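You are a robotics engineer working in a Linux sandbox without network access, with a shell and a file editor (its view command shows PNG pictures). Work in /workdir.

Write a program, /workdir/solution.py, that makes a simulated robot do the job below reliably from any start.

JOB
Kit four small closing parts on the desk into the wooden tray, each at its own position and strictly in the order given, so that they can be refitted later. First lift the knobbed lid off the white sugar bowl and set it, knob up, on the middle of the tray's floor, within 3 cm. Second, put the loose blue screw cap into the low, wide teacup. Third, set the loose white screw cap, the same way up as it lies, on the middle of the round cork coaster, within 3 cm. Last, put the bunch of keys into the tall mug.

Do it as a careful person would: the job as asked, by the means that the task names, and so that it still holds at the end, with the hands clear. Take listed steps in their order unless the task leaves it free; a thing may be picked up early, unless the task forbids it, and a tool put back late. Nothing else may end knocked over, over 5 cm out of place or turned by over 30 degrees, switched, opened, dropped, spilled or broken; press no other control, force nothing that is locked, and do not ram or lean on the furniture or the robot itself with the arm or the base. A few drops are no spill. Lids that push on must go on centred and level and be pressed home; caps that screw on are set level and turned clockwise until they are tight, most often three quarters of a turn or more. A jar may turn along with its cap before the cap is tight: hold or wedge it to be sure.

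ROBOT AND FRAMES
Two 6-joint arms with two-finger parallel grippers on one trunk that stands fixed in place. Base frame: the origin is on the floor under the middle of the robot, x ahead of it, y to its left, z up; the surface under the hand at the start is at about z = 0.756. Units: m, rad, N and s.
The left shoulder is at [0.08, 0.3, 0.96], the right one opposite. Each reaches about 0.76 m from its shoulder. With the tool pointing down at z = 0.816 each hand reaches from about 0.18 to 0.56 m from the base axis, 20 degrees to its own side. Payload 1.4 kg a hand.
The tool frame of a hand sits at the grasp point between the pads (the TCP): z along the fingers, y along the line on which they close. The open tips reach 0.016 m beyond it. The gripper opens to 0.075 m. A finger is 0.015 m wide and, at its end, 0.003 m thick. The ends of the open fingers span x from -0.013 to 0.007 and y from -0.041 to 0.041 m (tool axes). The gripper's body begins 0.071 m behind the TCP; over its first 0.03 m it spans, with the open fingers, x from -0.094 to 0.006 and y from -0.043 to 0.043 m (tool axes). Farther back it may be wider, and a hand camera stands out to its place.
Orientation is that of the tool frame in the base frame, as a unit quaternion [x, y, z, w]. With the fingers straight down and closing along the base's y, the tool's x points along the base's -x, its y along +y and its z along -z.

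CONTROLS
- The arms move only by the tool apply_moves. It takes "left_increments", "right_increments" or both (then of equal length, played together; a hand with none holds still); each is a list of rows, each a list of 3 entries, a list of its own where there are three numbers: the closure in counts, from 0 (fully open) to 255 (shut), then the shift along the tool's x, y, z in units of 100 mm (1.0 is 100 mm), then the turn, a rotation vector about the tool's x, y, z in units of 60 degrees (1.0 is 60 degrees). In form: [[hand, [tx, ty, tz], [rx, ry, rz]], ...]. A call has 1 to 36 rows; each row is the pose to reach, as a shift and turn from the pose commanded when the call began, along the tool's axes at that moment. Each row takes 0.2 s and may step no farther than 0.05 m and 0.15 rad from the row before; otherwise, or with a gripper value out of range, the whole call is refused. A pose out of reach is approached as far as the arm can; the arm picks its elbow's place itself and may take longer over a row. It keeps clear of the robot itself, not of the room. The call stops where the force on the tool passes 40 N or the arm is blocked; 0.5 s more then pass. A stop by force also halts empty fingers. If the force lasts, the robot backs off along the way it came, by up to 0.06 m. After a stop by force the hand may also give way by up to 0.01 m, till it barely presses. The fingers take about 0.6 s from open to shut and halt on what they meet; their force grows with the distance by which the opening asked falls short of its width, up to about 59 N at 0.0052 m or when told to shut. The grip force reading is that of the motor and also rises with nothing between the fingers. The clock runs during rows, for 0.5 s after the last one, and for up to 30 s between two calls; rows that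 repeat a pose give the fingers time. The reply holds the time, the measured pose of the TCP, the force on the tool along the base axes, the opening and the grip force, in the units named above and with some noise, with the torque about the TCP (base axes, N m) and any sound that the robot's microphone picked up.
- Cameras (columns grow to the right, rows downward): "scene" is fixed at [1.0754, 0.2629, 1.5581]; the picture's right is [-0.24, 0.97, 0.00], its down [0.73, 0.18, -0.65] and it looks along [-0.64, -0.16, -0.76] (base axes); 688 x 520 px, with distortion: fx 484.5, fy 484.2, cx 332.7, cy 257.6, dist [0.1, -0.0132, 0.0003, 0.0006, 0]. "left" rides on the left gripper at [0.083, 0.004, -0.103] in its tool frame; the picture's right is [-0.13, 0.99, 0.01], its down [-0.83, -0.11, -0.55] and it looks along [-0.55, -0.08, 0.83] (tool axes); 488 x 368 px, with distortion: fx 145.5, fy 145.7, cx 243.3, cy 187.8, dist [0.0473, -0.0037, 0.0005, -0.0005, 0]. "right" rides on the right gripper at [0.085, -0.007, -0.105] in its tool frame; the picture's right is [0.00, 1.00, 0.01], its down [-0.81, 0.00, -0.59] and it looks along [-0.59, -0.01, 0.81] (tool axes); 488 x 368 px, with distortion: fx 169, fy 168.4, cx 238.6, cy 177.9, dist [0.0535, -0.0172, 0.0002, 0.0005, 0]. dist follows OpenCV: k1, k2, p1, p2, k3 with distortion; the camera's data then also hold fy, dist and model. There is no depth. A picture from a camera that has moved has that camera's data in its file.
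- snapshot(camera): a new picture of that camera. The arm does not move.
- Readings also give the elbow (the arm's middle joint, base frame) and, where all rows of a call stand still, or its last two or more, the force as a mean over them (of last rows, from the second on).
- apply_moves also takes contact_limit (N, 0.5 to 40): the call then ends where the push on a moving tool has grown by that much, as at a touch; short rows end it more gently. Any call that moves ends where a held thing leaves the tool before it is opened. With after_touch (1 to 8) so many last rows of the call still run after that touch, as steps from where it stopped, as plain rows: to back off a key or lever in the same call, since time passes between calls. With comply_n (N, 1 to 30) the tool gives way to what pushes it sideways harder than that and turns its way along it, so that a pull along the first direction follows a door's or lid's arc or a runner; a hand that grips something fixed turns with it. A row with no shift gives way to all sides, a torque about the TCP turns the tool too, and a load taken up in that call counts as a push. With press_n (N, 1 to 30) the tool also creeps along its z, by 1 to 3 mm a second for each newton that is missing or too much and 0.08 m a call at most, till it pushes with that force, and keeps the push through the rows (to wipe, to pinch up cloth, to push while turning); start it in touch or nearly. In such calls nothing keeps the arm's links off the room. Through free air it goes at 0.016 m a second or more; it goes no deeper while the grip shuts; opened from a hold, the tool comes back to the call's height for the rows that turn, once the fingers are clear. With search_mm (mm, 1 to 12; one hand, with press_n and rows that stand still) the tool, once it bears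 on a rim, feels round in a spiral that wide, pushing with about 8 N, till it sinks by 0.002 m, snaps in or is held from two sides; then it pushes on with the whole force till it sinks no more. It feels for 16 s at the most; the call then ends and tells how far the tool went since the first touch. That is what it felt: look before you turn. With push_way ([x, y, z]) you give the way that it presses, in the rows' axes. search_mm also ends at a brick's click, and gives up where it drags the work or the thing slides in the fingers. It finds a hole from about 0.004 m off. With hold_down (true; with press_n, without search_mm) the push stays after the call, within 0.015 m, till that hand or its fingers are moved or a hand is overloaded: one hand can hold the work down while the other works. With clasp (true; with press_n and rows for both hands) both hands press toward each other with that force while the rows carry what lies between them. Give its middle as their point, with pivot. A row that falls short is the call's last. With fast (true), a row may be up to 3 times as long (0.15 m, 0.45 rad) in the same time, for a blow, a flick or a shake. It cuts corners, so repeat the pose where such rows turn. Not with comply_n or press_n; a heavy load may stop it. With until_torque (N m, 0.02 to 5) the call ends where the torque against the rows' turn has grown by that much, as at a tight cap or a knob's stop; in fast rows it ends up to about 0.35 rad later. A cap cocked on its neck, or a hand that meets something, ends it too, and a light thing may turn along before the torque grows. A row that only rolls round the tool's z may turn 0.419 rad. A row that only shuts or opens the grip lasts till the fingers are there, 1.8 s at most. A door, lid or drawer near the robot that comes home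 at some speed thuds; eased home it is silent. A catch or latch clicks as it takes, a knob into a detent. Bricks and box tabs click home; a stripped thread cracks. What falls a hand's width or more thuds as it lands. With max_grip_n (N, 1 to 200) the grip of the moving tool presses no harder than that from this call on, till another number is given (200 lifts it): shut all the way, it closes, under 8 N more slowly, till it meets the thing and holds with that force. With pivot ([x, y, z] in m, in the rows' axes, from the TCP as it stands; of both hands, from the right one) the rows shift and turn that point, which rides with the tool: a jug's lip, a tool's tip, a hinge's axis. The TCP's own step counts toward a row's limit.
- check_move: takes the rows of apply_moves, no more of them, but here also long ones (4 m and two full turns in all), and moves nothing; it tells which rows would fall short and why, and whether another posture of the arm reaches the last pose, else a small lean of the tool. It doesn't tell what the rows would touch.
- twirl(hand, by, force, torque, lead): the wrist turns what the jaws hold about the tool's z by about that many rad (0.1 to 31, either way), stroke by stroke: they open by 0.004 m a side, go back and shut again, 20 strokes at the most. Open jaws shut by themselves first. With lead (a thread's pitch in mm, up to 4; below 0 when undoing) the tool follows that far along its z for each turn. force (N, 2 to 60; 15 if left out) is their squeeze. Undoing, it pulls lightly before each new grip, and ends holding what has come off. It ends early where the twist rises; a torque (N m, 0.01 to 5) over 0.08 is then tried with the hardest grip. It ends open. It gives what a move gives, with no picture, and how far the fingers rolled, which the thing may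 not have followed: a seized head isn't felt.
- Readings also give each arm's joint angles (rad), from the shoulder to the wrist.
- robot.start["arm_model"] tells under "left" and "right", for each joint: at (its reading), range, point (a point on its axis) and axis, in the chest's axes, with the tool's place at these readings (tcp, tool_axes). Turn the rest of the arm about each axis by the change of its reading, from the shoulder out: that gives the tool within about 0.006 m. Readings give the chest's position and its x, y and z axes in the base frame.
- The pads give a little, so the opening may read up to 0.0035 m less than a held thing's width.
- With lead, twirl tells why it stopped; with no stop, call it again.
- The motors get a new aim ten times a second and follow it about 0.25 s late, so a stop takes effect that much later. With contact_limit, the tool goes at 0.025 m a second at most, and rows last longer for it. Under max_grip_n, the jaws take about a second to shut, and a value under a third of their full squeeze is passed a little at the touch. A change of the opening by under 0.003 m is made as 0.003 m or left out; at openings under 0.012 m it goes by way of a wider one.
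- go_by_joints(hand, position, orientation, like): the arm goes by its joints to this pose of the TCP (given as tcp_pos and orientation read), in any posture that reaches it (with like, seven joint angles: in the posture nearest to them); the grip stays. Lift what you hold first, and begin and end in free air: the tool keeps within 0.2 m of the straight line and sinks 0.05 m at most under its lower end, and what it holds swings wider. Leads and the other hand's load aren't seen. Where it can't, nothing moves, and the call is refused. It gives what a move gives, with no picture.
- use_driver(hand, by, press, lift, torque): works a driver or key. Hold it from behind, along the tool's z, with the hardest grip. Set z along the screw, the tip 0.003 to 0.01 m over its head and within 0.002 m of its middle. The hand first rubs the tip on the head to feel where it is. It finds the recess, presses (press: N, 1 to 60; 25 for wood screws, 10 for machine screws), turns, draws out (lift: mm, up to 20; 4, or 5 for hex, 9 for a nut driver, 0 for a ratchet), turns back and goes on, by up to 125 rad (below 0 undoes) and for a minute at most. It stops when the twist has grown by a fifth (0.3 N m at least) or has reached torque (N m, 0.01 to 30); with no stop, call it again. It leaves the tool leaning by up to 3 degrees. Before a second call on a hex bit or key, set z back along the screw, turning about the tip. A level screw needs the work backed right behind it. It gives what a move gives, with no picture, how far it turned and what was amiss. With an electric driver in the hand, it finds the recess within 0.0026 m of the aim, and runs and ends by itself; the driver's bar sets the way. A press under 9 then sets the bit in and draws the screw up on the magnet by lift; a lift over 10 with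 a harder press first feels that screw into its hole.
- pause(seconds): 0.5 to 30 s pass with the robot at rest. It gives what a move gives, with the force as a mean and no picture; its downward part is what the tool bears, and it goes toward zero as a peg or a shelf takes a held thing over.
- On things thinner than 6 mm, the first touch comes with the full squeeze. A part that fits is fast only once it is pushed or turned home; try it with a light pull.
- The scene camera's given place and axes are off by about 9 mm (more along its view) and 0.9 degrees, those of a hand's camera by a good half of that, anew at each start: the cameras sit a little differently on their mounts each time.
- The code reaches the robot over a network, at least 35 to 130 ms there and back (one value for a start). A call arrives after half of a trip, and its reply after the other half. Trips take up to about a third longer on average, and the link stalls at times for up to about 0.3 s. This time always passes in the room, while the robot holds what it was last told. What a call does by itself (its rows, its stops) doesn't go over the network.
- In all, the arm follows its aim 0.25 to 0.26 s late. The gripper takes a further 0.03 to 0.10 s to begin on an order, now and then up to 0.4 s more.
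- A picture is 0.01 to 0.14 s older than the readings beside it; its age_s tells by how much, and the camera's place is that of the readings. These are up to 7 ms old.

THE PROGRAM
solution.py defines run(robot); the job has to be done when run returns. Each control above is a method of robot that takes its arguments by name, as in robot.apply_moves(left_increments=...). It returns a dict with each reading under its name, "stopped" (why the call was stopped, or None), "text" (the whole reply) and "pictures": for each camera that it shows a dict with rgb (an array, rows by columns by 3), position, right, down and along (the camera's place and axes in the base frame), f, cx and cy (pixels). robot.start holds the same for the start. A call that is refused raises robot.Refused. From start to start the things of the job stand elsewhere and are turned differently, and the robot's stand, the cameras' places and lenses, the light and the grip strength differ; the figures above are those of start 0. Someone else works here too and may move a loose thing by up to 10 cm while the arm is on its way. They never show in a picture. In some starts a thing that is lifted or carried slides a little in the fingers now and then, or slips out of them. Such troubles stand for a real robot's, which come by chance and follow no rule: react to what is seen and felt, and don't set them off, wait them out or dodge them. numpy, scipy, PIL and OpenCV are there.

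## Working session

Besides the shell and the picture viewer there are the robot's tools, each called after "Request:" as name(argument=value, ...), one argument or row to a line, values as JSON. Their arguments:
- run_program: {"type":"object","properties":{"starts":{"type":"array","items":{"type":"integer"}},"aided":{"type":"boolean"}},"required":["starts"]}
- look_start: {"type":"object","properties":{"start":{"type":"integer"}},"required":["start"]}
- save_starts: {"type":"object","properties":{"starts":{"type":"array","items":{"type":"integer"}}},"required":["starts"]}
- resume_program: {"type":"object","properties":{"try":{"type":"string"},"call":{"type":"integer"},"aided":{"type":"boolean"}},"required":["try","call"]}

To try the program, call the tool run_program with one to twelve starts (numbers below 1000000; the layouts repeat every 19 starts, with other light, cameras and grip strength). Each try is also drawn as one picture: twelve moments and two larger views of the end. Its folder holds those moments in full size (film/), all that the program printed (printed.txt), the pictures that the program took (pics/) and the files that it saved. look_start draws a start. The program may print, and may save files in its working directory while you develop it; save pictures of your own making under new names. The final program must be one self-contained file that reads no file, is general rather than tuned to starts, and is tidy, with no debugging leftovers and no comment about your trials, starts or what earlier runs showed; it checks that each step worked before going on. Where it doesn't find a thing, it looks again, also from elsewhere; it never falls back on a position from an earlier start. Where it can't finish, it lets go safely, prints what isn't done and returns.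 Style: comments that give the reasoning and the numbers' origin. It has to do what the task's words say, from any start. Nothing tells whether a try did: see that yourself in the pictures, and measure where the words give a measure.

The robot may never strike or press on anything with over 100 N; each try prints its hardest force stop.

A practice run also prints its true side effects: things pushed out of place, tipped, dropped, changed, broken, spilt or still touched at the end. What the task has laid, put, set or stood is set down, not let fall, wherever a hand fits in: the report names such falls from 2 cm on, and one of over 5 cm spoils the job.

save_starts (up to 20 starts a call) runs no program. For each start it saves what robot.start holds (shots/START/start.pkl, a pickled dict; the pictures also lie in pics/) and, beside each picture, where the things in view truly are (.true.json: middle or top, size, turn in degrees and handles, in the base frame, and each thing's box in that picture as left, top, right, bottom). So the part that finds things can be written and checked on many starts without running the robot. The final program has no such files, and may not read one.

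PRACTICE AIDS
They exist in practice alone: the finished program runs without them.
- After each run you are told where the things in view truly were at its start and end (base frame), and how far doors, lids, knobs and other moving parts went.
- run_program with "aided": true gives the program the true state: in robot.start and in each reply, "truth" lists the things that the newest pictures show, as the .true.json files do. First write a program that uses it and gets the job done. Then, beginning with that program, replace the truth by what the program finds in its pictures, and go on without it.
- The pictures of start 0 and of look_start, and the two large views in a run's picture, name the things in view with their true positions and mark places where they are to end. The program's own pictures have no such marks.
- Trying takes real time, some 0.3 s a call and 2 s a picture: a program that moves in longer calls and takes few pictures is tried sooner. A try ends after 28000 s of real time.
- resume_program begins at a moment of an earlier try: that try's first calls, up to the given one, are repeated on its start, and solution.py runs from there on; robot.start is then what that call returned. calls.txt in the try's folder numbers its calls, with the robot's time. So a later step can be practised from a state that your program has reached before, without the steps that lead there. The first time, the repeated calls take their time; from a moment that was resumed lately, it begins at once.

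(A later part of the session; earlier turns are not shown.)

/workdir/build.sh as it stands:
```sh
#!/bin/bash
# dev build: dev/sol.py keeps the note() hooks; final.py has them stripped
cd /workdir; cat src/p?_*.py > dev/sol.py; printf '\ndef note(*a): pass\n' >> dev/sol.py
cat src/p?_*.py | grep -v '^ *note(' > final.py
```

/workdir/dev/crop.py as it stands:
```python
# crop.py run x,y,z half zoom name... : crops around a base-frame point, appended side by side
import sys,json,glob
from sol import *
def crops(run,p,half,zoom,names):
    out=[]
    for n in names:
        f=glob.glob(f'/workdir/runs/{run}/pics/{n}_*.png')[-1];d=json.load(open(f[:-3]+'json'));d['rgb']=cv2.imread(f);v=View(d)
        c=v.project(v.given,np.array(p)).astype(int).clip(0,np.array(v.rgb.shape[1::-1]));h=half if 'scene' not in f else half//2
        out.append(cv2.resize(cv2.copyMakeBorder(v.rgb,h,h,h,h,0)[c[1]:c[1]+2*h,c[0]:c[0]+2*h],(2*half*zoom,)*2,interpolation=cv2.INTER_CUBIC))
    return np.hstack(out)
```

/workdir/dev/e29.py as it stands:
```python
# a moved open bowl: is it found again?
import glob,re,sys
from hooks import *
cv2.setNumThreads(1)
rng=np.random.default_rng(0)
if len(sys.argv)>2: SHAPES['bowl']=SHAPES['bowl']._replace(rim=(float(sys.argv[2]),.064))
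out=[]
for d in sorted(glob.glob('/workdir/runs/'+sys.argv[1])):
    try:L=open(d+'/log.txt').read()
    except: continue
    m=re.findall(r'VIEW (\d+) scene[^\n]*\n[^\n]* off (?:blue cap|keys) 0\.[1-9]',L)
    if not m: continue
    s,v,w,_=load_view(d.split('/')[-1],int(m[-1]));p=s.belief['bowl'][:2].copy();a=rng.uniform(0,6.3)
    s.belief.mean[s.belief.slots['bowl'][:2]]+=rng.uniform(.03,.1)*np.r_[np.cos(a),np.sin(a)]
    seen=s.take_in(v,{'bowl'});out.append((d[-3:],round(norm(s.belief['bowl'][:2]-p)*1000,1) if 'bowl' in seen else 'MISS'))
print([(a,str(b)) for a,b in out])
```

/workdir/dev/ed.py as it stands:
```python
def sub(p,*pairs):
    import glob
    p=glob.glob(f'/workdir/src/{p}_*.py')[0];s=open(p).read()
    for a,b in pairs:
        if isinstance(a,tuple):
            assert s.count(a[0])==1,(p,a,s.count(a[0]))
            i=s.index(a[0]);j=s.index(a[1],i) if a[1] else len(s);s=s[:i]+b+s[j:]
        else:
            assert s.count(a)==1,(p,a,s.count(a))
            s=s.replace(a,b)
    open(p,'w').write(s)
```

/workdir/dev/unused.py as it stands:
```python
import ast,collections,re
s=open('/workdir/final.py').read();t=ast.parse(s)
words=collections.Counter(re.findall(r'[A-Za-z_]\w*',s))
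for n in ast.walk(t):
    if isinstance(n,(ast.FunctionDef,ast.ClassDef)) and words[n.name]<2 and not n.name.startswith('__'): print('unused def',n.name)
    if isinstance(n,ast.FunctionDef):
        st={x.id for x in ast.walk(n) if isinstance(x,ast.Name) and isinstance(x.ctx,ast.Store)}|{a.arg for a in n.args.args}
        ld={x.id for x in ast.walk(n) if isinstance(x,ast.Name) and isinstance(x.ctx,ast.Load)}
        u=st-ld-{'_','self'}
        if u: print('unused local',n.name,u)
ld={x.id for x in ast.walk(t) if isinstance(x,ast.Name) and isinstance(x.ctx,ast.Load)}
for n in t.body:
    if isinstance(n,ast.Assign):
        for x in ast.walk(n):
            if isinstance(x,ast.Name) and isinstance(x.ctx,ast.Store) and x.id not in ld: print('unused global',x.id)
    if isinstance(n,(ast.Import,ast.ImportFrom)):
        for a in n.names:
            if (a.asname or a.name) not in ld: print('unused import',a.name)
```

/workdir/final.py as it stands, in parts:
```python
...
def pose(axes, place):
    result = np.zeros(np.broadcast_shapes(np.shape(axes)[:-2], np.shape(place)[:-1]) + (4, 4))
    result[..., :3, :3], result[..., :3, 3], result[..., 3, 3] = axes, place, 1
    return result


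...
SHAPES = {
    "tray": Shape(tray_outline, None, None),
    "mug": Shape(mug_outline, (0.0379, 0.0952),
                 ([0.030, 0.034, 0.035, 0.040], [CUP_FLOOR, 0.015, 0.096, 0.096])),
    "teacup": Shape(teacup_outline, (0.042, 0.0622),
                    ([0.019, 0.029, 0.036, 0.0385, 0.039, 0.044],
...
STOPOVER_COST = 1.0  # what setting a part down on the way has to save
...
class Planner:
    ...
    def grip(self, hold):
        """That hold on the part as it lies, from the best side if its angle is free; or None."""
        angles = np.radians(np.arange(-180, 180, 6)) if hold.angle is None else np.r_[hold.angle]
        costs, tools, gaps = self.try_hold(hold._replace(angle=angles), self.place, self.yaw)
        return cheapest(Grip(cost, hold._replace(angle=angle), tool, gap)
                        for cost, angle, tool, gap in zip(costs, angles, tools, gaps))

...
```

View /workdir/v/chk1.png

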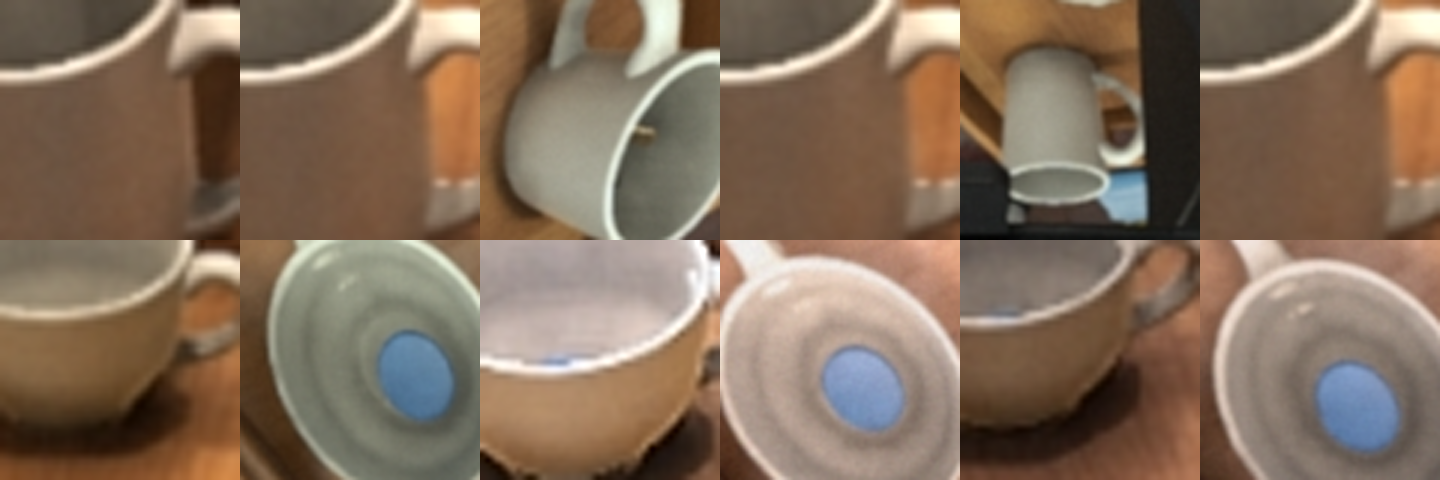

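View /workdir/runs/037_start147/film.png

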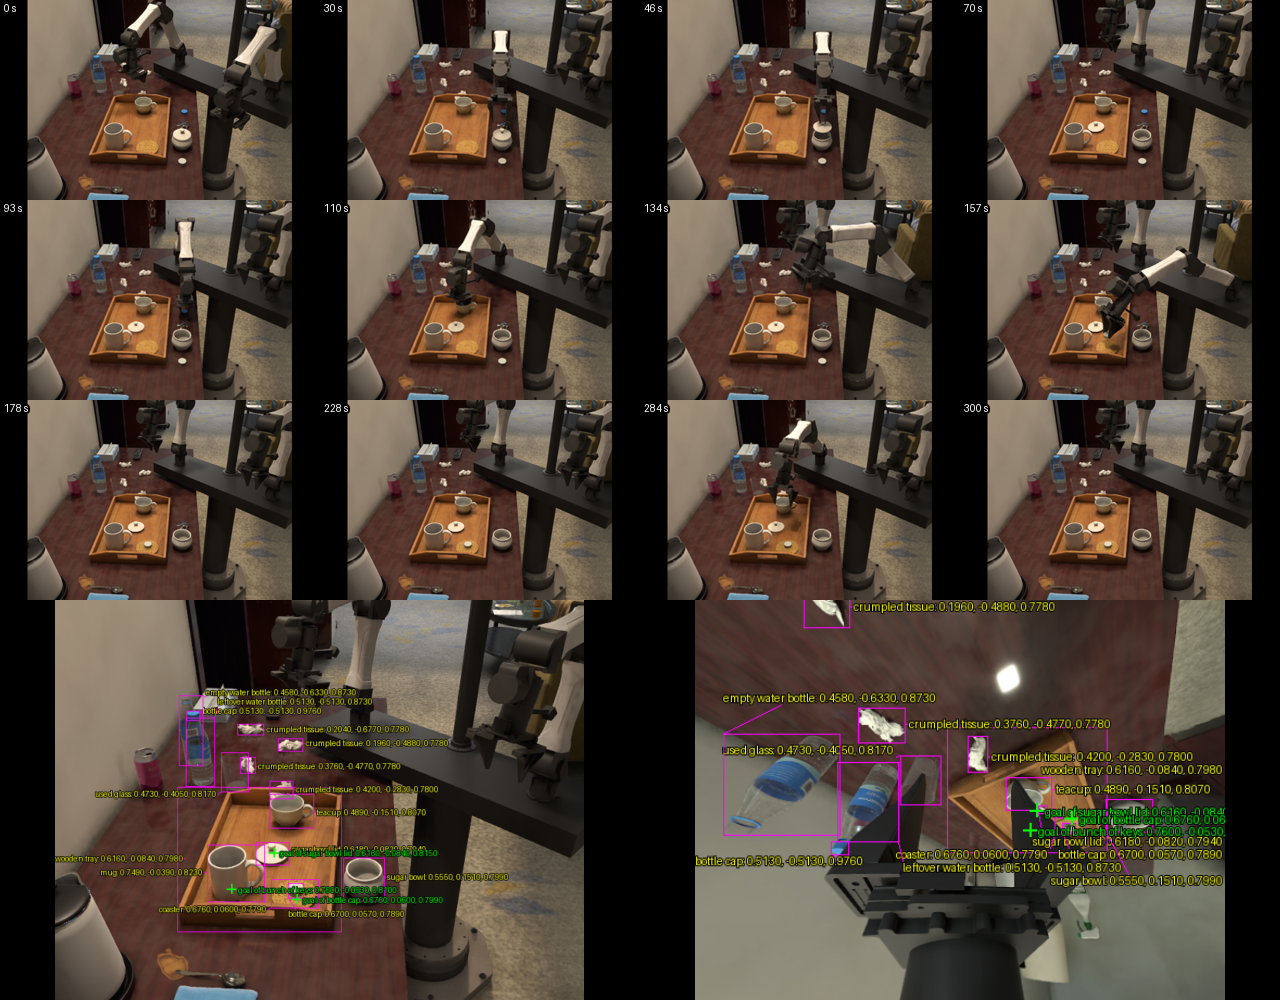

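Request:
run_program(
  starts=[153,154,155,156,157,158,159,173,177,178],
)

```text
start 153: the program ran to its end; ended at 234 s after 167 calls; force stops 0; side effects: none; picture: runs/038_start153/film.png
truly, at the start (base frame, m): sugar bowl lid middle [0.405, -0.042, 0.844], turned 37.0 degrees; wooden tray middle [0.645, 0.017, 0.799], turned -50.0 degrees; bottle cap middle [0.569, -0.243, 0.775], turned -139.0 degrees; teacup middle [0.71, -0.111, 0.808], turned -140.0 degrees; bottle cap middle [0.328, 0.055, 0.775], turned -136.0 degrees; coaster middle [0.502, 0.081, 0.78], turned -140.0 degrees; bunch of keys middle [0.491, -0.17, 0.771], turned 89.0 degrees; mug middle [0.602, 0.151, 0.824], turned -140.0 degrees; blue cleaning cloth middle [0.375, 0.397, 0.779], its own corners [[0.39, 0.494, 0.771], [0.38, 0.49, 0.776], [0.361, 0.496, 0.778], [0.391, 0.491, 0.785]], 29% lying open; teaspoon middle [0.52, 0.284, 0.775], turned -138.0 degrees; desk left drawer middle [0.251, 0.338, 0.665], slid to 0.0 (shut 0.0, open 0.35); sugar bowl middle [0.405, -0.042, 0.8], turned -158.0 degrees; kettle middle [0.584, 0.53, 0.882], turned 130.0 degrees; sponge middle [0.225, 0.525, 0.784]; kettle lid middle [0.601, 0.508, 0.982], turned to -0.0 degrees (shut 0.0, open 82.0); kettle base middle [0.604, 0.506, 0.779], turned 130.0 degrees
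truly, at the end (base frame, m): sugar bowl lid middle [0.638, 0.014, 0.795], turned 73.0 degrees; wooden tray middle [0.645, 0.017, 0.799], turned -50.0 degrees; bottle cap middle [0.724, -0.101, 0.791], turned -127.0 degrees; teacup middle [0.71, -0.11, 0.808], turned -139.0 degrees; bottle cap middle [0.5, 0.083, 0.79], turned -140.0 degrees; coaster middle [0.502, 0.081, 0.78], turned -140.0 degrees; bunch of keys middle [0.61, 0.162, 0.807], turned 39.0 degrees; mug middle [0.602, 0.151, 0.824], turned -140.0 degrees; blue cleaning cloth middle [0.375, 0.397, 0.779], its own corners [[0.39, 0.494, 0.771], [0.38, 0.49, 0.776], [0.361, 0.496, 0.778], [0.391, 0.491, 0.785]], 29% lying open; sponge middle [0.225, 0.525, 0.784]; teaspoon middle [0.52, 0.284, 0.775], turned -138.0 degrees; desk left drawer middle [0.251, 0.338, 0.665], slid to 0.0 (shut 0.0, open 0.35); sugar bowl middle [0.403, -0.041, 0.8], turned -159.0 degrees; spray bottle middle [0.152, 0.602, 0.903], turned -89.0 degrees; spray bottle trigger middle [0.152, 0.638, 0.993], turned to -0.0 degrees (shut 0.0, open 20.0); kettle lid middle [0.601, 0.508, 0.982], turned to -0.0 degrees (shut 0.0, open 82.0)
truly, parts that move: desk left drawer slides from 0 (shut) to 350 (open) mm: 0 at the start, 0 to 0 on the way, 0 at the end; kettle lid turns from 0 (shut) to 82 (open) degrees: -0 at the start, -0 to -0 on the way, -0 at the end; spray bottle trigger turns from 0 (shut) to 20 (open) degrees: -0 at the start, -0 to -0 on the way, -0 at the end; table lamp switch slides from 0 (shut) to 2 (open) mm: -0 at the start, -0 to -0 on the way, -0 at the end
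All four parts are kitted.

start 154: the program ran to its end; ended at 293 s after 213 calls; force stops 0; side effects: none; picture: runs/038_start154/film.png
truly, at the start (base frame, m): sugar bowl lid middle [0.49, 0.083, 0.834], turned 1.0 degrees; wooden tray middle [0.706, -0.019, 0.789], turned -91.0 degrees; bottle cap middle [0.49, -0.156, 0.765], turned 174.0 degrees; teacup middle [0.672, -0.159, 0.798], turned 179.0 degrees; bottle cap middle [0.495, 0.211, 0.765], turned 178.0 degrees; coaster middle [0.638, 0.122, 0.77], turned 179.0 degrees; bunch of keys middle [0.491, -0.031, 0.762], turned 8.0 degrees; mug middle [0.76, 0.11, 0.815], turned 179.0 degrees; sugar bowl middle [0.49, 0.083, 0.791], turned 173.0 degrees; crumpled tissue middle [0.726, -0.297, 0.771]; teaspoon middle [0.756, 0.26, 0.765], turned 168.0 degrees; desk left drawer middle [0.615, 0.481, 0.656], slid to 0.0 (shut 0.0, open 0.35); blue cleaning cloth middle [0.747, 0.445, 0.77], its own corners [[0.821, 0.509, 0.761], [0.812, 0.512, 0.767], [0.802, 0.529, 0.768], [0.821, 0.506, 0.776]], 29% lying open
truly, at the end (base frame, m): sugar bowl lid middle [0.691, -0.028, 0.785], turned -37.0 degrees; wooden tray middle [0.706, -0.019, 0.789], turned -91.0 degrees; teacup middle [0.673, -0.159, 0.798], turned 177.0 degrees; bottle cap middle [0.636, 0.123, 0.78], turned 172.0 degrees; coaster middle [0.638, 0.122, 0.77], turned 179.0 degrees; bunch of keys middle [0.78, 0.116, 0.799], turned -42.0 degrees; mug middle [0.76, 0.11, 0.815], turned 179.0 degrees; sugar bowl middle [0.487, 0.081, 0.791], turned 174.0 degrees
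truly, parts that move: desk left drawer slides from 0 (shut) to 350 (open) mm: 0 at the start, 0 to 0 on the way, 0 at the end; kettle lid turns from 0 (shut) to 82 (open) degrees: -0 at the start, -0 to -0 on the way, -0 at the end
Setback: the fingers missed the keys.
Setback: the right arm was stopped: stopped in row 7 (right hand): the held thing left the tool; the commanded pose is now the measured one.
All four parts are kitted.

start 155: the program ran to its end; ended at 234 s after 177 calls; force stops 0; side effects: none; picture: runs/038_start155/film.png
truly, at the start (base frame, m): sugar bowl lid middle [0.41, -0.036, 0.844], turned 164.0 degrees; wooden tray middle [0.637, 0.033, 0.799], turned -50.0 degrees; bottle cap middle [0.559, -0.215, 0.775], turned -136.0 degrees; teacup middle [0.704, -0.094, 0.808], turned -140.0 degrees; bottle cap middle [0.338, 0.066, 0.775], turned -141.0 degrees; coaster middle [0.493, 0.094, 0.78], turned -140.0 degrees; bunch of keys middle [0.469, -0.138, 0.771], turned 70.0 degrees; mug middle [0.592, 0.166, 0.825], turned -140.0 degrees; teaspoon middle [0.422, 0.293, 0.775], turned -122.0 degrees; blue cleaning cloth middle [0.362, 0.409, 0.779], its own corners [[0.375, 0.505, 0.771], [0.366, 0.502, 0.777], [0.347, 0.508, 0.778], [0.377, 0.503, 0.786]], 29% lying open; desk left drawer middle [0.238, 0.348, 0.666], slid to 0.0 (shut 0.0, open 0.35); sponge middle [0.238, 0.507, 0.784]; sugar bowl middle [0.41, -0.036, 0.801], turned -152.0 degrees; kettle middle [0.569, 0.545, 0.882], turned 130.0 degrees; kettle lid middle [0.586, 0.523, 0.983], turned to -0.0 degrees (shut 0.0, open 82.0); kettle base middle [0.589, 0.521, 0.78], turned 130.0 degrees
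truly, at the end (base frame, m): sugar bowl lid middle [0.638, 0.032, 0.795], turned -159.0 degrees; wooden tray middle [0.637, 0.033, 0.799], turned -50.0 degrees; bottle cap middle [0.715, -0.082, 0.791], turned -145.0 degrees; teacup middle [0.704, -0.094, 0.808], turned -138.0 degrees; bottle cap middle [0.49, 0.096, 0.79], turned -140.0 degrees; coaster middle [0.493, 0.094, 0.78], turned -140.0 degrees; bunch of keys middle [0.601, 0.177, 0.807], turned 40.0 degrees; mug middle [0.592, 0.166, 0.825], turned -140.0 degrees; blue cleaning cloth middle [0.362, 0.409, 0.779], its own corners [[0.375, 0.505, 0.771], [0.366, 0.502, 0.777], [0.347, 0.508, 0.778], [0.377, 0.503, 0.786]], 29% lying open; teaspoon middle [0.422, 0.293, 0.775], turned -122.0 degrees; sponge middle [0.238, 0.507, 0.784]; spray bottle trigger middle [0.165, 0.622, 0.993], turned to -0.0 degrees (shut 0.0, open 20.0); spray bottle middle [0.157, 0.586, 0.903], turned -102.0 degrees; desk left drawer middle [0.238, 0.348, 0.666], slid to 0.0 (shut 0.0, open 0.35); sugar bowl middle [0.409, -0.035, 0.801], turned -151.0 degrees; kettle lid middle [0.586, 0.523, 0.983], turned to -0.0 degrees (shut 0.0, open 82.0)
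truly, parts that move: desk left drawer slides from 0 (shut) to 350 (open) mm: 0 at the start, 0 to 0 on the way, 0 at the end; kettle lid turns from 0 (shut) to 82 (open) degrees: -0 at the start, -0 to -0 on the way, -0 at the end; spray bottle trigger turns from 0 (shut) to 20 (open) degrees: -0 at the start, -0 to -0 on the way, -0 at the end
Setback: the right arm was stopped: stopped in row 7 (right hand): the held thing left the tool; the commanded pose is now the measured one.
All four parts are kitted.

start 156: the program ran to its end; ended at 234 s after 170 calls; force stops 0; side effects: none; picture: runs/038_start156/film.png
truly, at the start (base frame, m): sugar bowl lid middle [0.498, 0.238, 0.826], turned -140.0 degrees; wooden tray middle [0.596, 0.01, 0.781], turned -136.0 degrees; bottle cap middle [0.329, 0.076, 0.757], turned 131.0 degrees; teacup middle [0.474, -0.064, 0.79], turned 134.0 degrees; bottle cap middle [0.603, 0.314, 0.757], turned 129.0 degrees; coaster middle [0.648, 0.158, 0.762], turned 134.0 degrees; bunch of keys middle [0.419, 0.184, 0.754], turned -134.0 degrees; mug middle [0.726, 0.063, 0.807], turned 134.0 degrees; used glass middle [0.475, -0.321, 0.8], turned 76.0 degrees; crumpled tissue middle [0.413, -0.2, 0.763]; crumpled tissue middle [0.381, -0.397, 0.762]; sugar bowl middle [0.498, 0.238, 0.783], turned 135.0 degrees; leftover water bottle middle [0.518, -0.436, 0.857], turned -128.0 degrees; bottle cap middle [0.518, -0.436, 0.96], turned -128.0 degrees; crumpled tissue middle [0.202, -0.418, 0.762]; empty drink can middle [0.64, -0.461, 0.812], turned -119.0 degrees
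truly, at the end (base frame, m): sugar bowl lid middle [0.595, 0.01, 0.777], turned -162.0 degrees; wooden tray middle [0.596, 0.01, 0.781], turned -136.0 degrees; bottle cap middle [0.482, -0.074, 0.773], turned 90.0 degrees; teacup middle [0.473, -0.064, 0.79], turned 134.0 degrees; bottle cap middle [0.65, 0.158, 0.772], turned 130.0 degrees; coaster middle [0.648, 0.158, 0.762], turned 134.0 degrees; bunch of keys middle [0.736, 0.056, 0.79], turned -24.0 degrees; mug middle [0.726, 0.063, 0.807], turned 134.0 degrees; bottle cap middle [0.518, -0.436, 0.96], turned -128.0 degrees; crumpled tissue middle [0.202, -0.418, 0.762]; crumpled tissue middle [0.381, -0.397, 0.762]; crumpled tissue middle [0.413, -0.2, 0.763]; used glass middle [0.475, -0.321, 0.8], turned 76.0 degrees; leftover water bottle middle [0.518, -0.436, 0.857], turned -128.0 degrees; sugar bowl middle [0.496, 0.239, 0.783], turned 135.0 degrees; crumpled tissue middle [0.222, -0.606, 0.762]
All four parts are kitted.

start 157: the program ran to its end; ended at 228 s after 174 calls; force stops 0; side effects: none; picture: runs/038_start157/film.png
truly, at the start (base frame, m): sugar bowl lid middle [0.479, 0.273, 0.833], turned 176.0 degrees; wooden tray middle [0.594, 0.061, 0.788], turned -129.0 degrees; bottle cap middle [0.325, 0.095, 0.764], turned 146.0 degrees; teacup middle [0.48, -0.027, 0.797], turned 141.0 degrees; bottle cap middle [0.554, 0.382, 0.764], turned 145.0 degrees; coaster middle [0.628, 0.214, 0.769], turned 141.0 degrees; bunch of keys middle [0.367, 0.165, 0.76], turned 13.0 degrees; mug middle [0.716, 0.129, 0.813], turned 141.0 degrees; crumpled tissue middle [0.427, -0.369, 0.768]; used glass middle [0.533, -0.276, 0.807], turned 148.0 degrees; crumpled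 tissue middle [0.437, -0.169, 0.77]; leftover water bottle middle [0.575, -0.394, 0.863], turned -124.0 degrees; crumpled tissue middle [0.252, -0.411, 0.768]; bottle cap middle [0.575, -0.394, 0.966], turned -124.0 degrees; empty water bottle middle [0.642, -0.507, 0.863], turned 101.0 degrees; crumpled tissue middle [0.294, -0.595, 0.768]
truly, at the end (base frame, m): sugar bowl lid middle [0.593, 0.061, 0.784], turned 159.0 degrees; wooden tray middle [0.594, 0.061, 0.788], turned -129.0 degrees; bottle cap middle [0.489, -0.036, 0.78], turned 122.0 degrees; teacup middle [0.481, -0.028, 0.797], turned 140.0 degrees; bottle cap middle [0.628, 0.213, 0.779], turned 144.0 degrees; coaster middle [0.628, 0.215, 0.769], turned 141.0 degrees; bunch of keys middle [0.727, 0.122, 0.796], turned -16.0 degrees; mug middle [0.716, 0.129, 0.813], turned 141.0 degrees; crumpled tissue middle [0.252, -0.411, 0.768]; crumpled tissue middle [0.427, -0.369, 0.768]; sugar bowl middle [0.478, 0.274, 0.789], turned 131.0 degrees; bottle cap middle [0.575, -0.394, 0.966], turned -124.0 degrees; crumpled tissue middle [0.437, -0.169, 0.77]; used glass middle [0.533, -0.276, 0.807], turned 148.0 degrees; leftover water bottle middle [0.575, -0.394, 0.863], turned -124.0 degrees; crumpled tissue middle [0.294, -0.595, 0.768]
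truly, parts that move: desk left drawer slides from 0 (shut) to 350 (open) mm: 0 at the start, 0 to 0 on the way, 0 at the end; kettle lid turns from 0 (shut) to 82 (open) degrees: -0 at the start, -0 to -0 on the way, -0 at the end
All four parts are kitted.

start 158: the program ran to its end; ended at 267 s after 190 calls; force stops 0; side effects: none; picture: runs/038_start158/film.png
truly, at the start (base frame, m): sugar bowl lid middle [0.368, -0.048, 0.84], turned 104.0 degrees; wooden tray middle [0.607, 0.042, 0.795], turned -49.0 degrees; bottle cap middle [0.539, -0.205, 0.771], turned -144.0 degrees; teacup middle [0.676, -0.085, 0.804], turned -139.0 degrees; bottle cap middle [0.31, 0.065, 0.771], turned -134.0 degrees; coaster middle [0.462, 0.101, 0.776], turned -139.0 degrees; bunch of keys middle [0.48, -0.158, 0.767], turned 171.0 degrees; mug middle [0.561, 0.174, 0.821], turned -139.0 degrees; teaspoon middle [0.424, 0.326, 0.771], turned -134.0 degrees; blue cleaning cloth middle [0.327, 0.414, 0.775], its own corners [[0.339, 0.511, 0.767], [0.33, 0.507, 0.773], [0.311, 0.513, 0.774], [0.341, 0.508, 0.782]], 29% lying open; sugar bowl middle [0.368, -0.048, 0.797], turned -139.0 degrees; kettle middle [0.532, 0.552, 0.878], turned 131.0 degrees; kettle lid middle [0.55, 0.531, 0.979], turned to -0.0 degrees (shut 0.0, open 82.0); kettle base middle [0.553, 0.529, 0.776], turned 131.0 degrees; sponge middle [0.17, 0.505, 0.78]; kettle switch middle [0.589, 0.634, 0.802], turned to 0.0 degrees (shut 0.0, open 14.0)
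truly, at the end (base frame, m): sugar bowl lid middle [0.608, 0.042, 0.791], turned 147.0 degrees; wooden tray middle [0.607, 0.042, 0.795], turned -49.0 degrees; bottle cap middle [0.688, -0.075, 0.787], turned -127.0 degrees; teacup middle [0.676, -0.084, 0.804], turned -136.0 degrees; bottle cap middle [0.457, 0.103, 0.786], turned -145.0 degrees; coaster middle [0.462, 0.101, 0.776], turned -139.0 degrees; bunch of keys middle [0.573, 0.189, 0.811], turned 42.0 degrees; mug middle [0.561, 0.174, 0.821], turned -139.0 degrees; blue cleaning cloth middle [0.327, 0.414, 0.775], its own corners [[0.339, 0.511, 0.767], [0.33, 0.507, 0.773], [0.311, 0.513, 0.774], [0.341, 0.508, 0.782]], 29% lying open; teaspoon middle [0.424, 0.326, 0.771], turned -134.0 degrees; sponge middle [0.17, 0.505, 0.78]; sugar bowl middle [0.367, -0.047, 0.797], turned -139.0 degrees; kettle lid middle [0.55, 0.531, 0.979], turned to -0.0 degrees (shut 0.0, open 82.0); desk left drawer middle [0.205, 0.352, 0.662], slid to 0.0 (shut 0.0, open 0.35); spray bottle trigger middle [0.157, 0.657, 0.989], turned to -0.0 degrees (shut 0.0, open 20.0); kettle middle [0.532, 0.552, 0.878], turned 131.0 degrees
truly, parts that move: kettle lid turns from 0 (shut) to 82 (open) degrees: -0 at the start, -0 to -0 on the way, -0 at the end; kettle switch turns from 0 (shut) to 14 (open) degrees: 0 at the start, 0 to 0 on the way, 0 at the end; spray bottle trigger turns from 0 (shut) to 20 (open) degrees: -0 at the start, -0 to -0 on the way, -0 at the end; desk left drawer slides from 0 (shut) to 350 (open) mm: 0 at the start, 0 to 0 on the way, 0 at the end
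All four parts are kitted.

start 159: the program ran to its end; ended at 212 s after 161 calls; force stops 0; side effects: none; picture: runs/038_start159/film.png
truly, at the start (base frame, m): sugar bowl lid middle [0.529, 0.182, 0.835], turned 134.0 degrees; wooden tray middle [0.627, -0.045, 0.79], turned -136.0 degrees; bottle cap middle [0.369, 0.001, 0.766], turned 129.0 degrees; teacup middle [0.503, -0.118, 0.799], turned 134.0 degrees; bottle cap middle [0.625, 0.258, 0.766], turned 133.0 degrees; coaster middle [0.68, 0.103, 0.771], turned 134.0 degrees; bunch of keys middle [0.448, 0.118, 0.763], turned -171.0 degrees; mug middle [0.757, 0.007, 0.816], turned 134.0 degrees; crumpled tissue middle [0.442, -0.253, 0.772]; used glass middle [0.513, -0.361, 0.809], turned 149.0 degrees; crumpled tissue middle [0.407, -0.45, 0.771]; sugar bowl middle [0.529, 0.182, 0.792], turned 134.0 degrees; leftover water bottle middle [0.559, -0.493, 0.866], turned -131.0 degrees; crumpled tissue middle [0.228, -0.469, 0.771]; bottle cap middle [0.559, -0.493, 0.969], turned -131.0 degrees; empty water bottle middle [0.464, -0.624, 0.866], turned -162.0 degrees
truly, at the end (base frame, m): sugar bowl lid middle [0.62, -0.041, 0.786], turned 129.0 degrees; wooden tray middle [0.627, -0.045, 0.79], turned -136.0 degrees; bottle cap middle [0.511, -0.127, 0.782], turned 107.0 degrees; teacup middle [0.504, -0.118, 0.799], turned 132.0 degrees; bottle cap middle [0.675, 0.107, 0.781], turned 161.0 degrees; coaster middle [0.68, 0.103, 0.771], turned 134.0 degrees; bunch of keys middle [0.776, 0.002, 0.801], turned -50.0 degrees; mug middle [0.757, 0.007, 0.816], turned 134.0 degrees; crumpled tissue middle [0.442, -0.253, 0.772]; crumpled tissue middle [0.228, -0.469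, 0.771]; crumpled tissue middle [0.407, -0.45, 0.771]; used glass middle [0.513, -0.361, 0.809], turned 149.0 degrees; bottle cap middle [0.559, -0.493, 0.969], turned -131.0 degrees; sugar bowl middle [0.528, 0.182, 0.792], turned 134.0 degrees; leftover water bottle middle [0.559, -0.493, 0.866], turned -131.0 degrees; empty water bottle middle [0.464, -0.624, 0.866], turned -162.0 degrees
truly, parts that move: desk left drawer slides from 0 (shut) to 350 (open) mm: 0 at the start, 0 to 0 on the way, 0 at the end; kettle lid turns from 0 (shut) to 82 (open) degrees: -0 at the start, -0 to -0 on the way, -0 at the end
All four parts are kitted.

start 173: the program ran to its end; ended at 277 s after 212 calls; force stops 0; side effects: none; picture: runs/038_start173/film.png
truly, at the start (base frame, m): sugar bowl lid middle [0.49, 0.083, 0.834], turned 1.0 degrees; wooden tray middle [0.706, -0.019, 0.789], turned -91.0 degrees; bottle cap middle [0.49, -0.156, 0.765], turned 174.0 degrees; teacup middle [0.672, -0.159, 0.798], turned 179.0 degrees; bottle cap middle [0.495, 0.211, 0.765], turned 178.0 degrees; coaster middle [0.638, 0.122, 0.77], turned 179.0 degrees; bunch of keys middle [0.491, -0.031, 0.762], turned 8.0 degrees; mug middle [0.76, 0.11, 0.815], turned 179.0 degrees; sugar bowl middle [0.49, 0.083, 0.791], turned 173.0 degrees; crumpled tissue middle [0.726, -0.297, 0.771]; teaspoon middle [0.756, 0.26, 0.765], turned 168.0 degrees; desk left drawer middle [0.615, 0.481, 0.656], slid to 0.0 (shut 0.0, open 0.35); blue cleaning cloth middle [0.747, 0.445, 0.77], its own corners [[0.821, 0.509, 0.761], [0.812, 0.512, 0.767], [0.802, 0.529, 0.768], [0.821, 0.506, 0.776]], 29% lying open; sponge middle [0.715, 0.596, 0.774]
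truly, at the end (base frame, m): sugar bowl lid middle [0.708, -0.009, 0.785], turned -8.0 degrees; wooden tray middle [0.706, -0.019, 0.789], turned -91.0 degrees; bottle cap middle [0.688, -0.16, 0.781], turned 166.0 degrees; teacup middle [0.673, -0.159, 0.798], turned 177.0 degrees; bottle cap middle [0.636, 0.121, 0.78], turned 171.0 degrees; coaster middle [0.638, 0.122, 0.77], turned 179.0 degrees; bunch of keys middle [0.781, 0.111, 0.805], turned -24.0 degrees; mug middle [0.76, 0.11, 0.815], turned 179.0 degrees; sugar bowl middle [0.486, 0.081, 0.791], turned 175.0 degrees
truly, parts that move: desk left drawer slides from 0 (shut) to 350 (open) mm: 0 at the start, 0 to 0 on the way, 0 at the end; kettle lid turns from 0 (shut) to 82 (open) degrees: -0 at the start, -0 to -0 on the way, -0 at the end
Setback: the fingers missed the keys.
All four parts are kitted.

start 177: the program ran to its end; ended at 279 s after 201 calls; force stops 0; side effects: none; picture: runs/038_start177/film.png
truly, at the start (base frame, m): sugar bowl lid middle [0.368, -0.048, 0.84], turned 104.0 degrees; wooden tray middle [0.607, 0.042, 0.795], turned -49.0 degrees; bottle cap middle [0.539, -0.205, 0.771], turned -144.0 degrees; teacup middle [0.676, -0.085, 0.804], turned -139.0 degrees; bottle cap middle [0.31, 0.065, 0.771], turned -134.0 degrees; coaster middle [0.462, 0.101, 0.776], turned -139.0 degrees; bunch of keys middle [0.48, -0.158, 0.767], turned 171.0 degrees; mug middle [0.561, 0.174, 0.821], turned -139.0 degrees; teaspoon middle [0.424, 0.326, 0.771], turned -134.0 degrees; blue cleaning cloth middle [0.327, 0.414, 0.775], its own corners [[0.339, 0.511, 0.767], [0.33, 0.507, 0.773], [0.311, 0.513, 0.774], [0.341, 0.508, 0.782]], 29%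 lying open; sugar bowl middle [0.368, -0.048, 0.797], turned -139.0 degrees; kettle middle [0.532, 0.552, 0.878], turned 131.0 degrees; kettle lid middle [0.55, 0.531, 0.979], turned to -0.0 degrees (shut 0.0, open 82.0); desk left drawer middle [0.205, 0.352, 0.662], slid to 0.0 (shut 0.0, open 0.35); kettle base middle [0.553, 0.529, 0.776], turned 131.0 degrees; sponge middle [0.17, 0.505, 0.78]
truly, at the end (base frame, m): sugar bowl lid middle [0.608, 0.042, 0.791], turned 146.0 degrees; wooden tray middle [0.607, 0.042, 0.795], turned -49.0 degrees; bottle cap middle [0.683, -0.077, 0.787], turned -136.0 degrees; teacup middle [0.676, -0.084, 0.804], turned -138.0 degrees; bottle cap middle [0.457, 0.104, 0.786], turned -132.0 degrees; coaster middle [0.462, 0.101, 0.776], turned -139.0 degrees; bunch of keys middle [0.569, 0.189, 0.804], turned 30.0 degrees; mug middle [0.561, 0.174, 0.821], turned -139.0 degrees; blue cleaning cloth middle [0.327, 0.414, 0.775], its own corners [[0.339, 0.511, 0.767], [0.33, 0.507, 0.773], [0.311, 0.513, 0.774], [0.341, 0.508, 0.782]], 29% lying open; teaspoon middle [0.424, 0.326, 0.771], turned -134.0 degrees; sponge middle [0.17, 0.505, 0.78]; sugar bowl middle [0.366, -0.047, 0.797], turned -139.0 degrees; kettle lid middle [0.55, 0.531, 0.979], turned to -0.0 degrees (shut 0.0, open 82.0); desk left drawer middle [0.205, 0.352, 0.662], slid to 0.0 (shut 0.0, open 0.35); kettle middle [0.532, 0.552, 0.878], turned 131.0 degrees; spray bottle middle [0.129, 0.633, 0.899], turned -139.0 degrees
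truly, parts that move: kettle lid turns from 0 (shut) to 82 (open) degrees: -0 at the start, -0 to -0 on the way, -0 at the end; desk left drawer slides from 0 (shut) to 350 (open) mm: 0 at the start, 0 to 0 on the way, 0 at the end; spray bottle trigger turns from 0 (shut) to 20 (open) degrees: -0 at the start, -0 to -0 on the way, -0 at the end; table lamp switch slides from 0 (shut) to 2 (open) mm: -0 at the start, -0 to -0 on the way, -0 at the end
All four parts are kitted.

start 178: the program ran to its end; ended at 291 s after 189 calls; force stops 0; side effects: none; picture: runs/038_start178/film.png
truly, at the start (base frame, m): sugar bowl lid middle [0.529, 0.182, 0.835], turned 134.0 degrees; wooden tray middle [0.627, -0.045, 0.79], turned -136.0 degrees; bottle cap middle [0.369, 0.001, 0.766], turned 129.0 degrees; teacup middle [0.503, -0.118, 0.799], turned 134.0 degrees; bottle cap middle [0.625, 0.258, 0.766], turned 133.0 degrees; coaster middle [0.68, 0.103, 0.771], turned 134.0 degrees; bunch of keys middle [0.448, 0.118, 0.763], turned -171.0 degrees; mug middle [0.757, 0.007, 0.816], turned 134.0 degrees; crumpled tissue middle [0.442, -0.253, 0.772]; used glass middle [0.513, -0.361, 0.809], turned 149.0 degrees; crumpled tissue middle [0.407, -0.45, 0.771]; sugar bowl middle [0.529, 0.182, 0.792], turned 134.0 degrees; leftover water bottle middle [0.559, -0.493, 0.866], turned -131.0 degrees; crumpled tissue middle [0.228, -0.469, 0.771]; bottle cap middle [0.559, -0.493, 0.969], turned -131.0 degrees; empty water bottle middle [0.464, -0.624, 0.866], turned -162.0 degrees
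truly, at the end (base frame, m): sugar bowl lid middle [0.621, -0.042, 0.786], turned 114.0 degrees; wooden tray middle [0.627, -0.045, 0.79], turned -136.0 degrees; teacup middle [0.503, -0.118, 0.799], turned 134.0 degrees; bottle cap middle [0.674, 0.098, 0.781], turned 160.0 degrees; coaster middle [0.68, 0.102, 0.771], turned 134.0 degrees; mug middle [0.757, 0.007, 0.816], turned 134.0 degrees; crumpled tissue middle [0.442, -0.253, 0.772]; crumpled tissue middle [0.228, -0.469, 0.771]; crumpled tissue middle [0.407, -0.45, 0.771]; used glass middle [0.513, -0.361, 0.809], turned 149.0 degrees; bottle cap middle [0.559, -0.493, 0.969], turned -131.0 degrees; sugar bowl middle [0.527, 0.182, 0.792], turned 134.0 degrees; leftover water bottle middle [0.559, -0.493, 0.866], turned -131.0 degrees; empty water bottle middle [0.464, -0.624, 0.866], turned -162.0 degrees; crumpled tissue middle [0.247, -0.658, 0.771]
truly, parts that move: desk left drawer slides from 0 (shut) to 350 (open) mm: 0 at the start, 0 to 0 on the way, 0 at the end; kettle lid turns from 0 (shut) to 82 (open) degrees: -0 at the start, -0 to -0 on the way, -0 at the end
All four parts are kitted.
```

```bash
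cd /workdir && for s in 038_start154 038_start178 038_start173 037_start151 037_start143 037_start149 038_start155; do echo $s; ls runs/$s/pics/*.png | xargs -n1 basename | sed 's/_\(.\).*/\1/' | tr '\n' ' '; echo; done
```

```text
038_start154
000l 000r 000s 003s 007r 010r 012r 015s 016r 033s 034r 054s 055s 058s 059r 074s 075r 096s 098r 101s 105l 107l 110l 112s 113l 128s 129l 146s 147s 149s 150l 169s 171s 172r 191s 194s 195l 213s 214l 231s 233l 235s 236s 238r 240s 
038_start178
000l 000r 000s 003s 007l 010l 012l 015s 016l 032s 033l 055s 056s 060r 063r 065r 068s 069r 086s 087r 107s 109r 112s 114s 115l 129s 130l 148s 149s 151s 152l 164s 165l 183s 185r 186s 190l 195r 200l 203l 208r 210s 211s 213r 215s 
038_start173
000l 000r 000s 003s 007r 010r 012r 015s 016r 032s 033r 053s 054s 057s 058r 072s 073r 092s 093s 097l 099l 102l 104s 105l 123s 124l 142s 143s 145s 146l 163s 166s 167r 199s 201s 202l 218s 219l 236s 237s 238s 239s 
037_start151
000l 000r 000s 003s 007l 010l 012l 015s 016l 019s 020l 034s 035l 056s 057s 061r 064r 066r 069s 070r 084s 085r 104s 105s 108s 109l 127s 128l 146s 147s 150s 151l 166s 168s 169r 186s 187r 204s 205s 206s 207s 
037_start143
000l 000r 000s 003s 007l 010l 012l 015s 016l 019s 020l 040s 041l 062s 063s 067r 069r 072r 074s 075r 095s 096r 117s 118s 121s 122l 135s 136l 156s 157s 159s 160r 180s 183s 184r 215s 217s 218r 235s 236r 252s 253s 254s 255s 
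037_start149
000l 000r 000s 003s 007l 010l 012l 015s 016l 034s 035l 054s 055s 059r 062r 064r 067s 068r 084s 085r 087s 088r 106s 108r 110s 112s 113l 131s 132l 151s 152s 154s 155l 171s 174s 175l 190s 191l 210s 212l 214s 215s 217r 219s 
038_start155
000l 000r 000s 003s 007l 010l 012l 015s 016l 031s 032l 048s 049s 053r 055r 058r 060s 061r 081s 082r 103s 104s 107s 108l 123s 124l 141s 142s 144s 145r 163s 166s 167r 184s 185r 199s 200s 201s 202s 
```

```bash
cd /workdir/dev && python3 - <<'EOF'
from crop import *
a=np.hstack([crops('038_start154',(.685,-.159,.82),60,2,['238']),crops('038_start178',(.512,-.127,.82),60,2,['213']),crops('038_start178',(.767,-.003,.86),60,2,['185']),
 crops('038_start154',(.49,-.031,.76),120,1,['147','169','191'])])
b=np.hstack([crops('038_start173',(.49,-.031,.76),120,1,['143','163','199']),crops('037_start151',(.395,.13,.768),120,1,['147','166']),crops('038_start155',(.469,-.138,.771),120,1,['163'])])
c=np.hstack([crops('037_start143',(.455,-.083,.755),120,1,['157','180','215']),crops('037_start149',(.389,.143,.754),120,1,['152','171']),crops('038_start155',(.469,-.138,.771),120,1,['142'])])
cv2.imwrite('/workdir/v/chk2.png',np.vstack([a,b,c]))
EOF
```

```text
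(no output)
```

View /workdir/v/chk2.png

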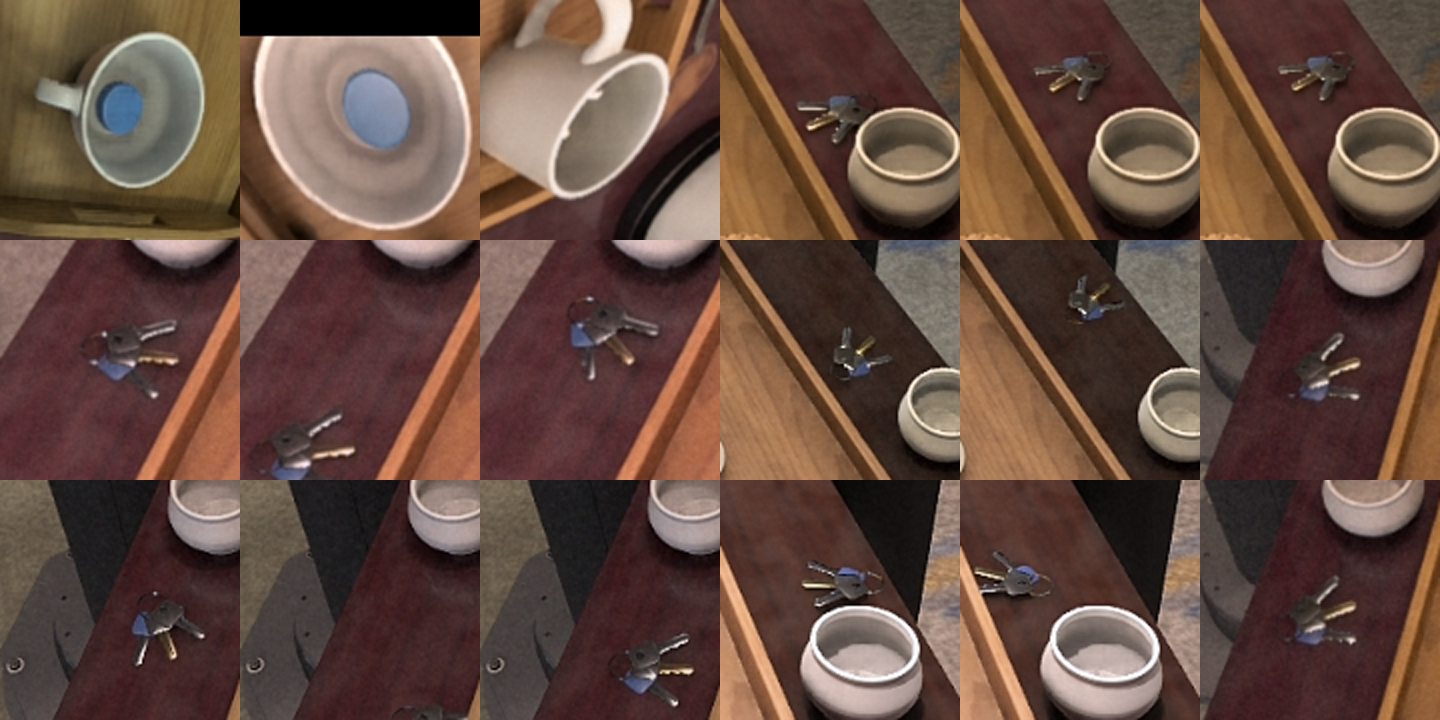

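```bash
cd /workdir/dev && cat > ed1.py <<'EOF'
from ed import sub
sub('p4',
('''    # Glare can bleach the blue cap but not tint the white one, so a blue sighting overrules.
    rivals = confirmed - {"blue cap": {"white cap"}, "lid": {"bowl"}}.get(name, set())
''','''    # Glare can bleach the blue cap but not tint the white one, so a blue sighting overrules. The
    # lid may rightly share its rim with the bowl.
    rivals = confirmed - {{"blue cap": "white cap", "lid": "bowl"}.get(name)}
'''),
('''        missing = [name for name in SHAPES if name in wanted - confirmed and SHAPES[name].rim]
        missing = [name for name in missing if name != "bowl" or name in fitted.found]
''','''        if "bowl" not in fitted.found:
            wanted = wanted - {"bowl"}   # at first it is found together with its lid
        missing = [name for name in SHAPES if name in wanted - confirmed and SHAPES[name].rim]
'''),
("   # it was first seen with its lid, and nobody moves a thing by over 0.1","   # somebody else may have moved it, by 0.1 at most"),
)
sub('p5',
('''            costs = grip.cost + tried[hold][0] + onward + STOPOVER_COST
            costs += 0 if hold.firm else LOOSE_COST
''','''            costs = grip.cost + tried[hold][0] + onward + STOPOVER_COST * (1 if hold.firm else 2)
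'''),
('''has to save
LOOSE_COST = 1.0     # and what doing so by a hold that isn't firm has to save besides
''','''has to save; twice that by a loose hold
'''),
('''        lying = pose(''','''        # Turned on its own place, the part must not come to lie on the tray's side or the bowl.
        lying = pose('''),
)
EOF
python3 ed1.py && rm ed1.py && cd .. && ./build.sh && grep -n '.\{101,\}' final.py; python3 dev/unused.py; diff solution.py final.py; grep -n -i 'open(\|imwrite\|note\|debug\|todo\|start [0-9]\|layout\|earlier run' final.py; cp final.py solution.py && python3 -c "import solution" && cd dev && python3 e29.py '034*'
```

```text
877c877
<     if name == "bowl":   # it was first seen with its lid, and nobody moves a thing by over 0.1
---
>     if name == "bowl":   # somebody else may have moved it, by 0.1 at most
920,921c920,922
<     # Glare can bleach the blue cap but not tint the white one, so a blue sighting overrules.
<     rivals = confirmed - {"blue cap": {"white cap"}, "lid": {"bowl"}}.get(name, set())
---
>     # Glare can bleach the blue cap but not tint the white one, so a blue sighting overrules. The
>     # lid may rightly share its rim with the bowl.
>     rivals = confirmed - {{"blue cap": "white cap", "lid": "bowl"}.get(name)}
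1098a1100,1101
>         if "bowl" not in fitted.found:
>             wanted = wanted - {"bowl"}   # at first it is found together with its lid
1100d1102
<         missing = [name for name in missing if name != "bowl" or name in fitted.found]
1157,1158c1159
< STOPOVER_COST = 1.0  # what setting a part down on the way has to save
< LOOSE_COST = 1.0     # and what doing so by a hold that isn't firm has to save besides
---
> STOPOVER_COST = 1.0  # what setting a part down on the way has to save; twice that by a loose hold
1363a1365
>         # Turned on its own place, the part must not come to lie on the tray's side or the bowl.
1368,1369c1370
<             costs = grip.cost + tried[hold][0] + onward + STOPOVER_COST
<             costs += 0 if hold.firm else LOOSE_COST
---
>             costs = grip.cost + tried[hold][0] + onward + STOPOVER_COST * (1 if hold.firm else 2)
[('131', '0.9'), ('136', '1.1'), ('139', '0.7')]
```

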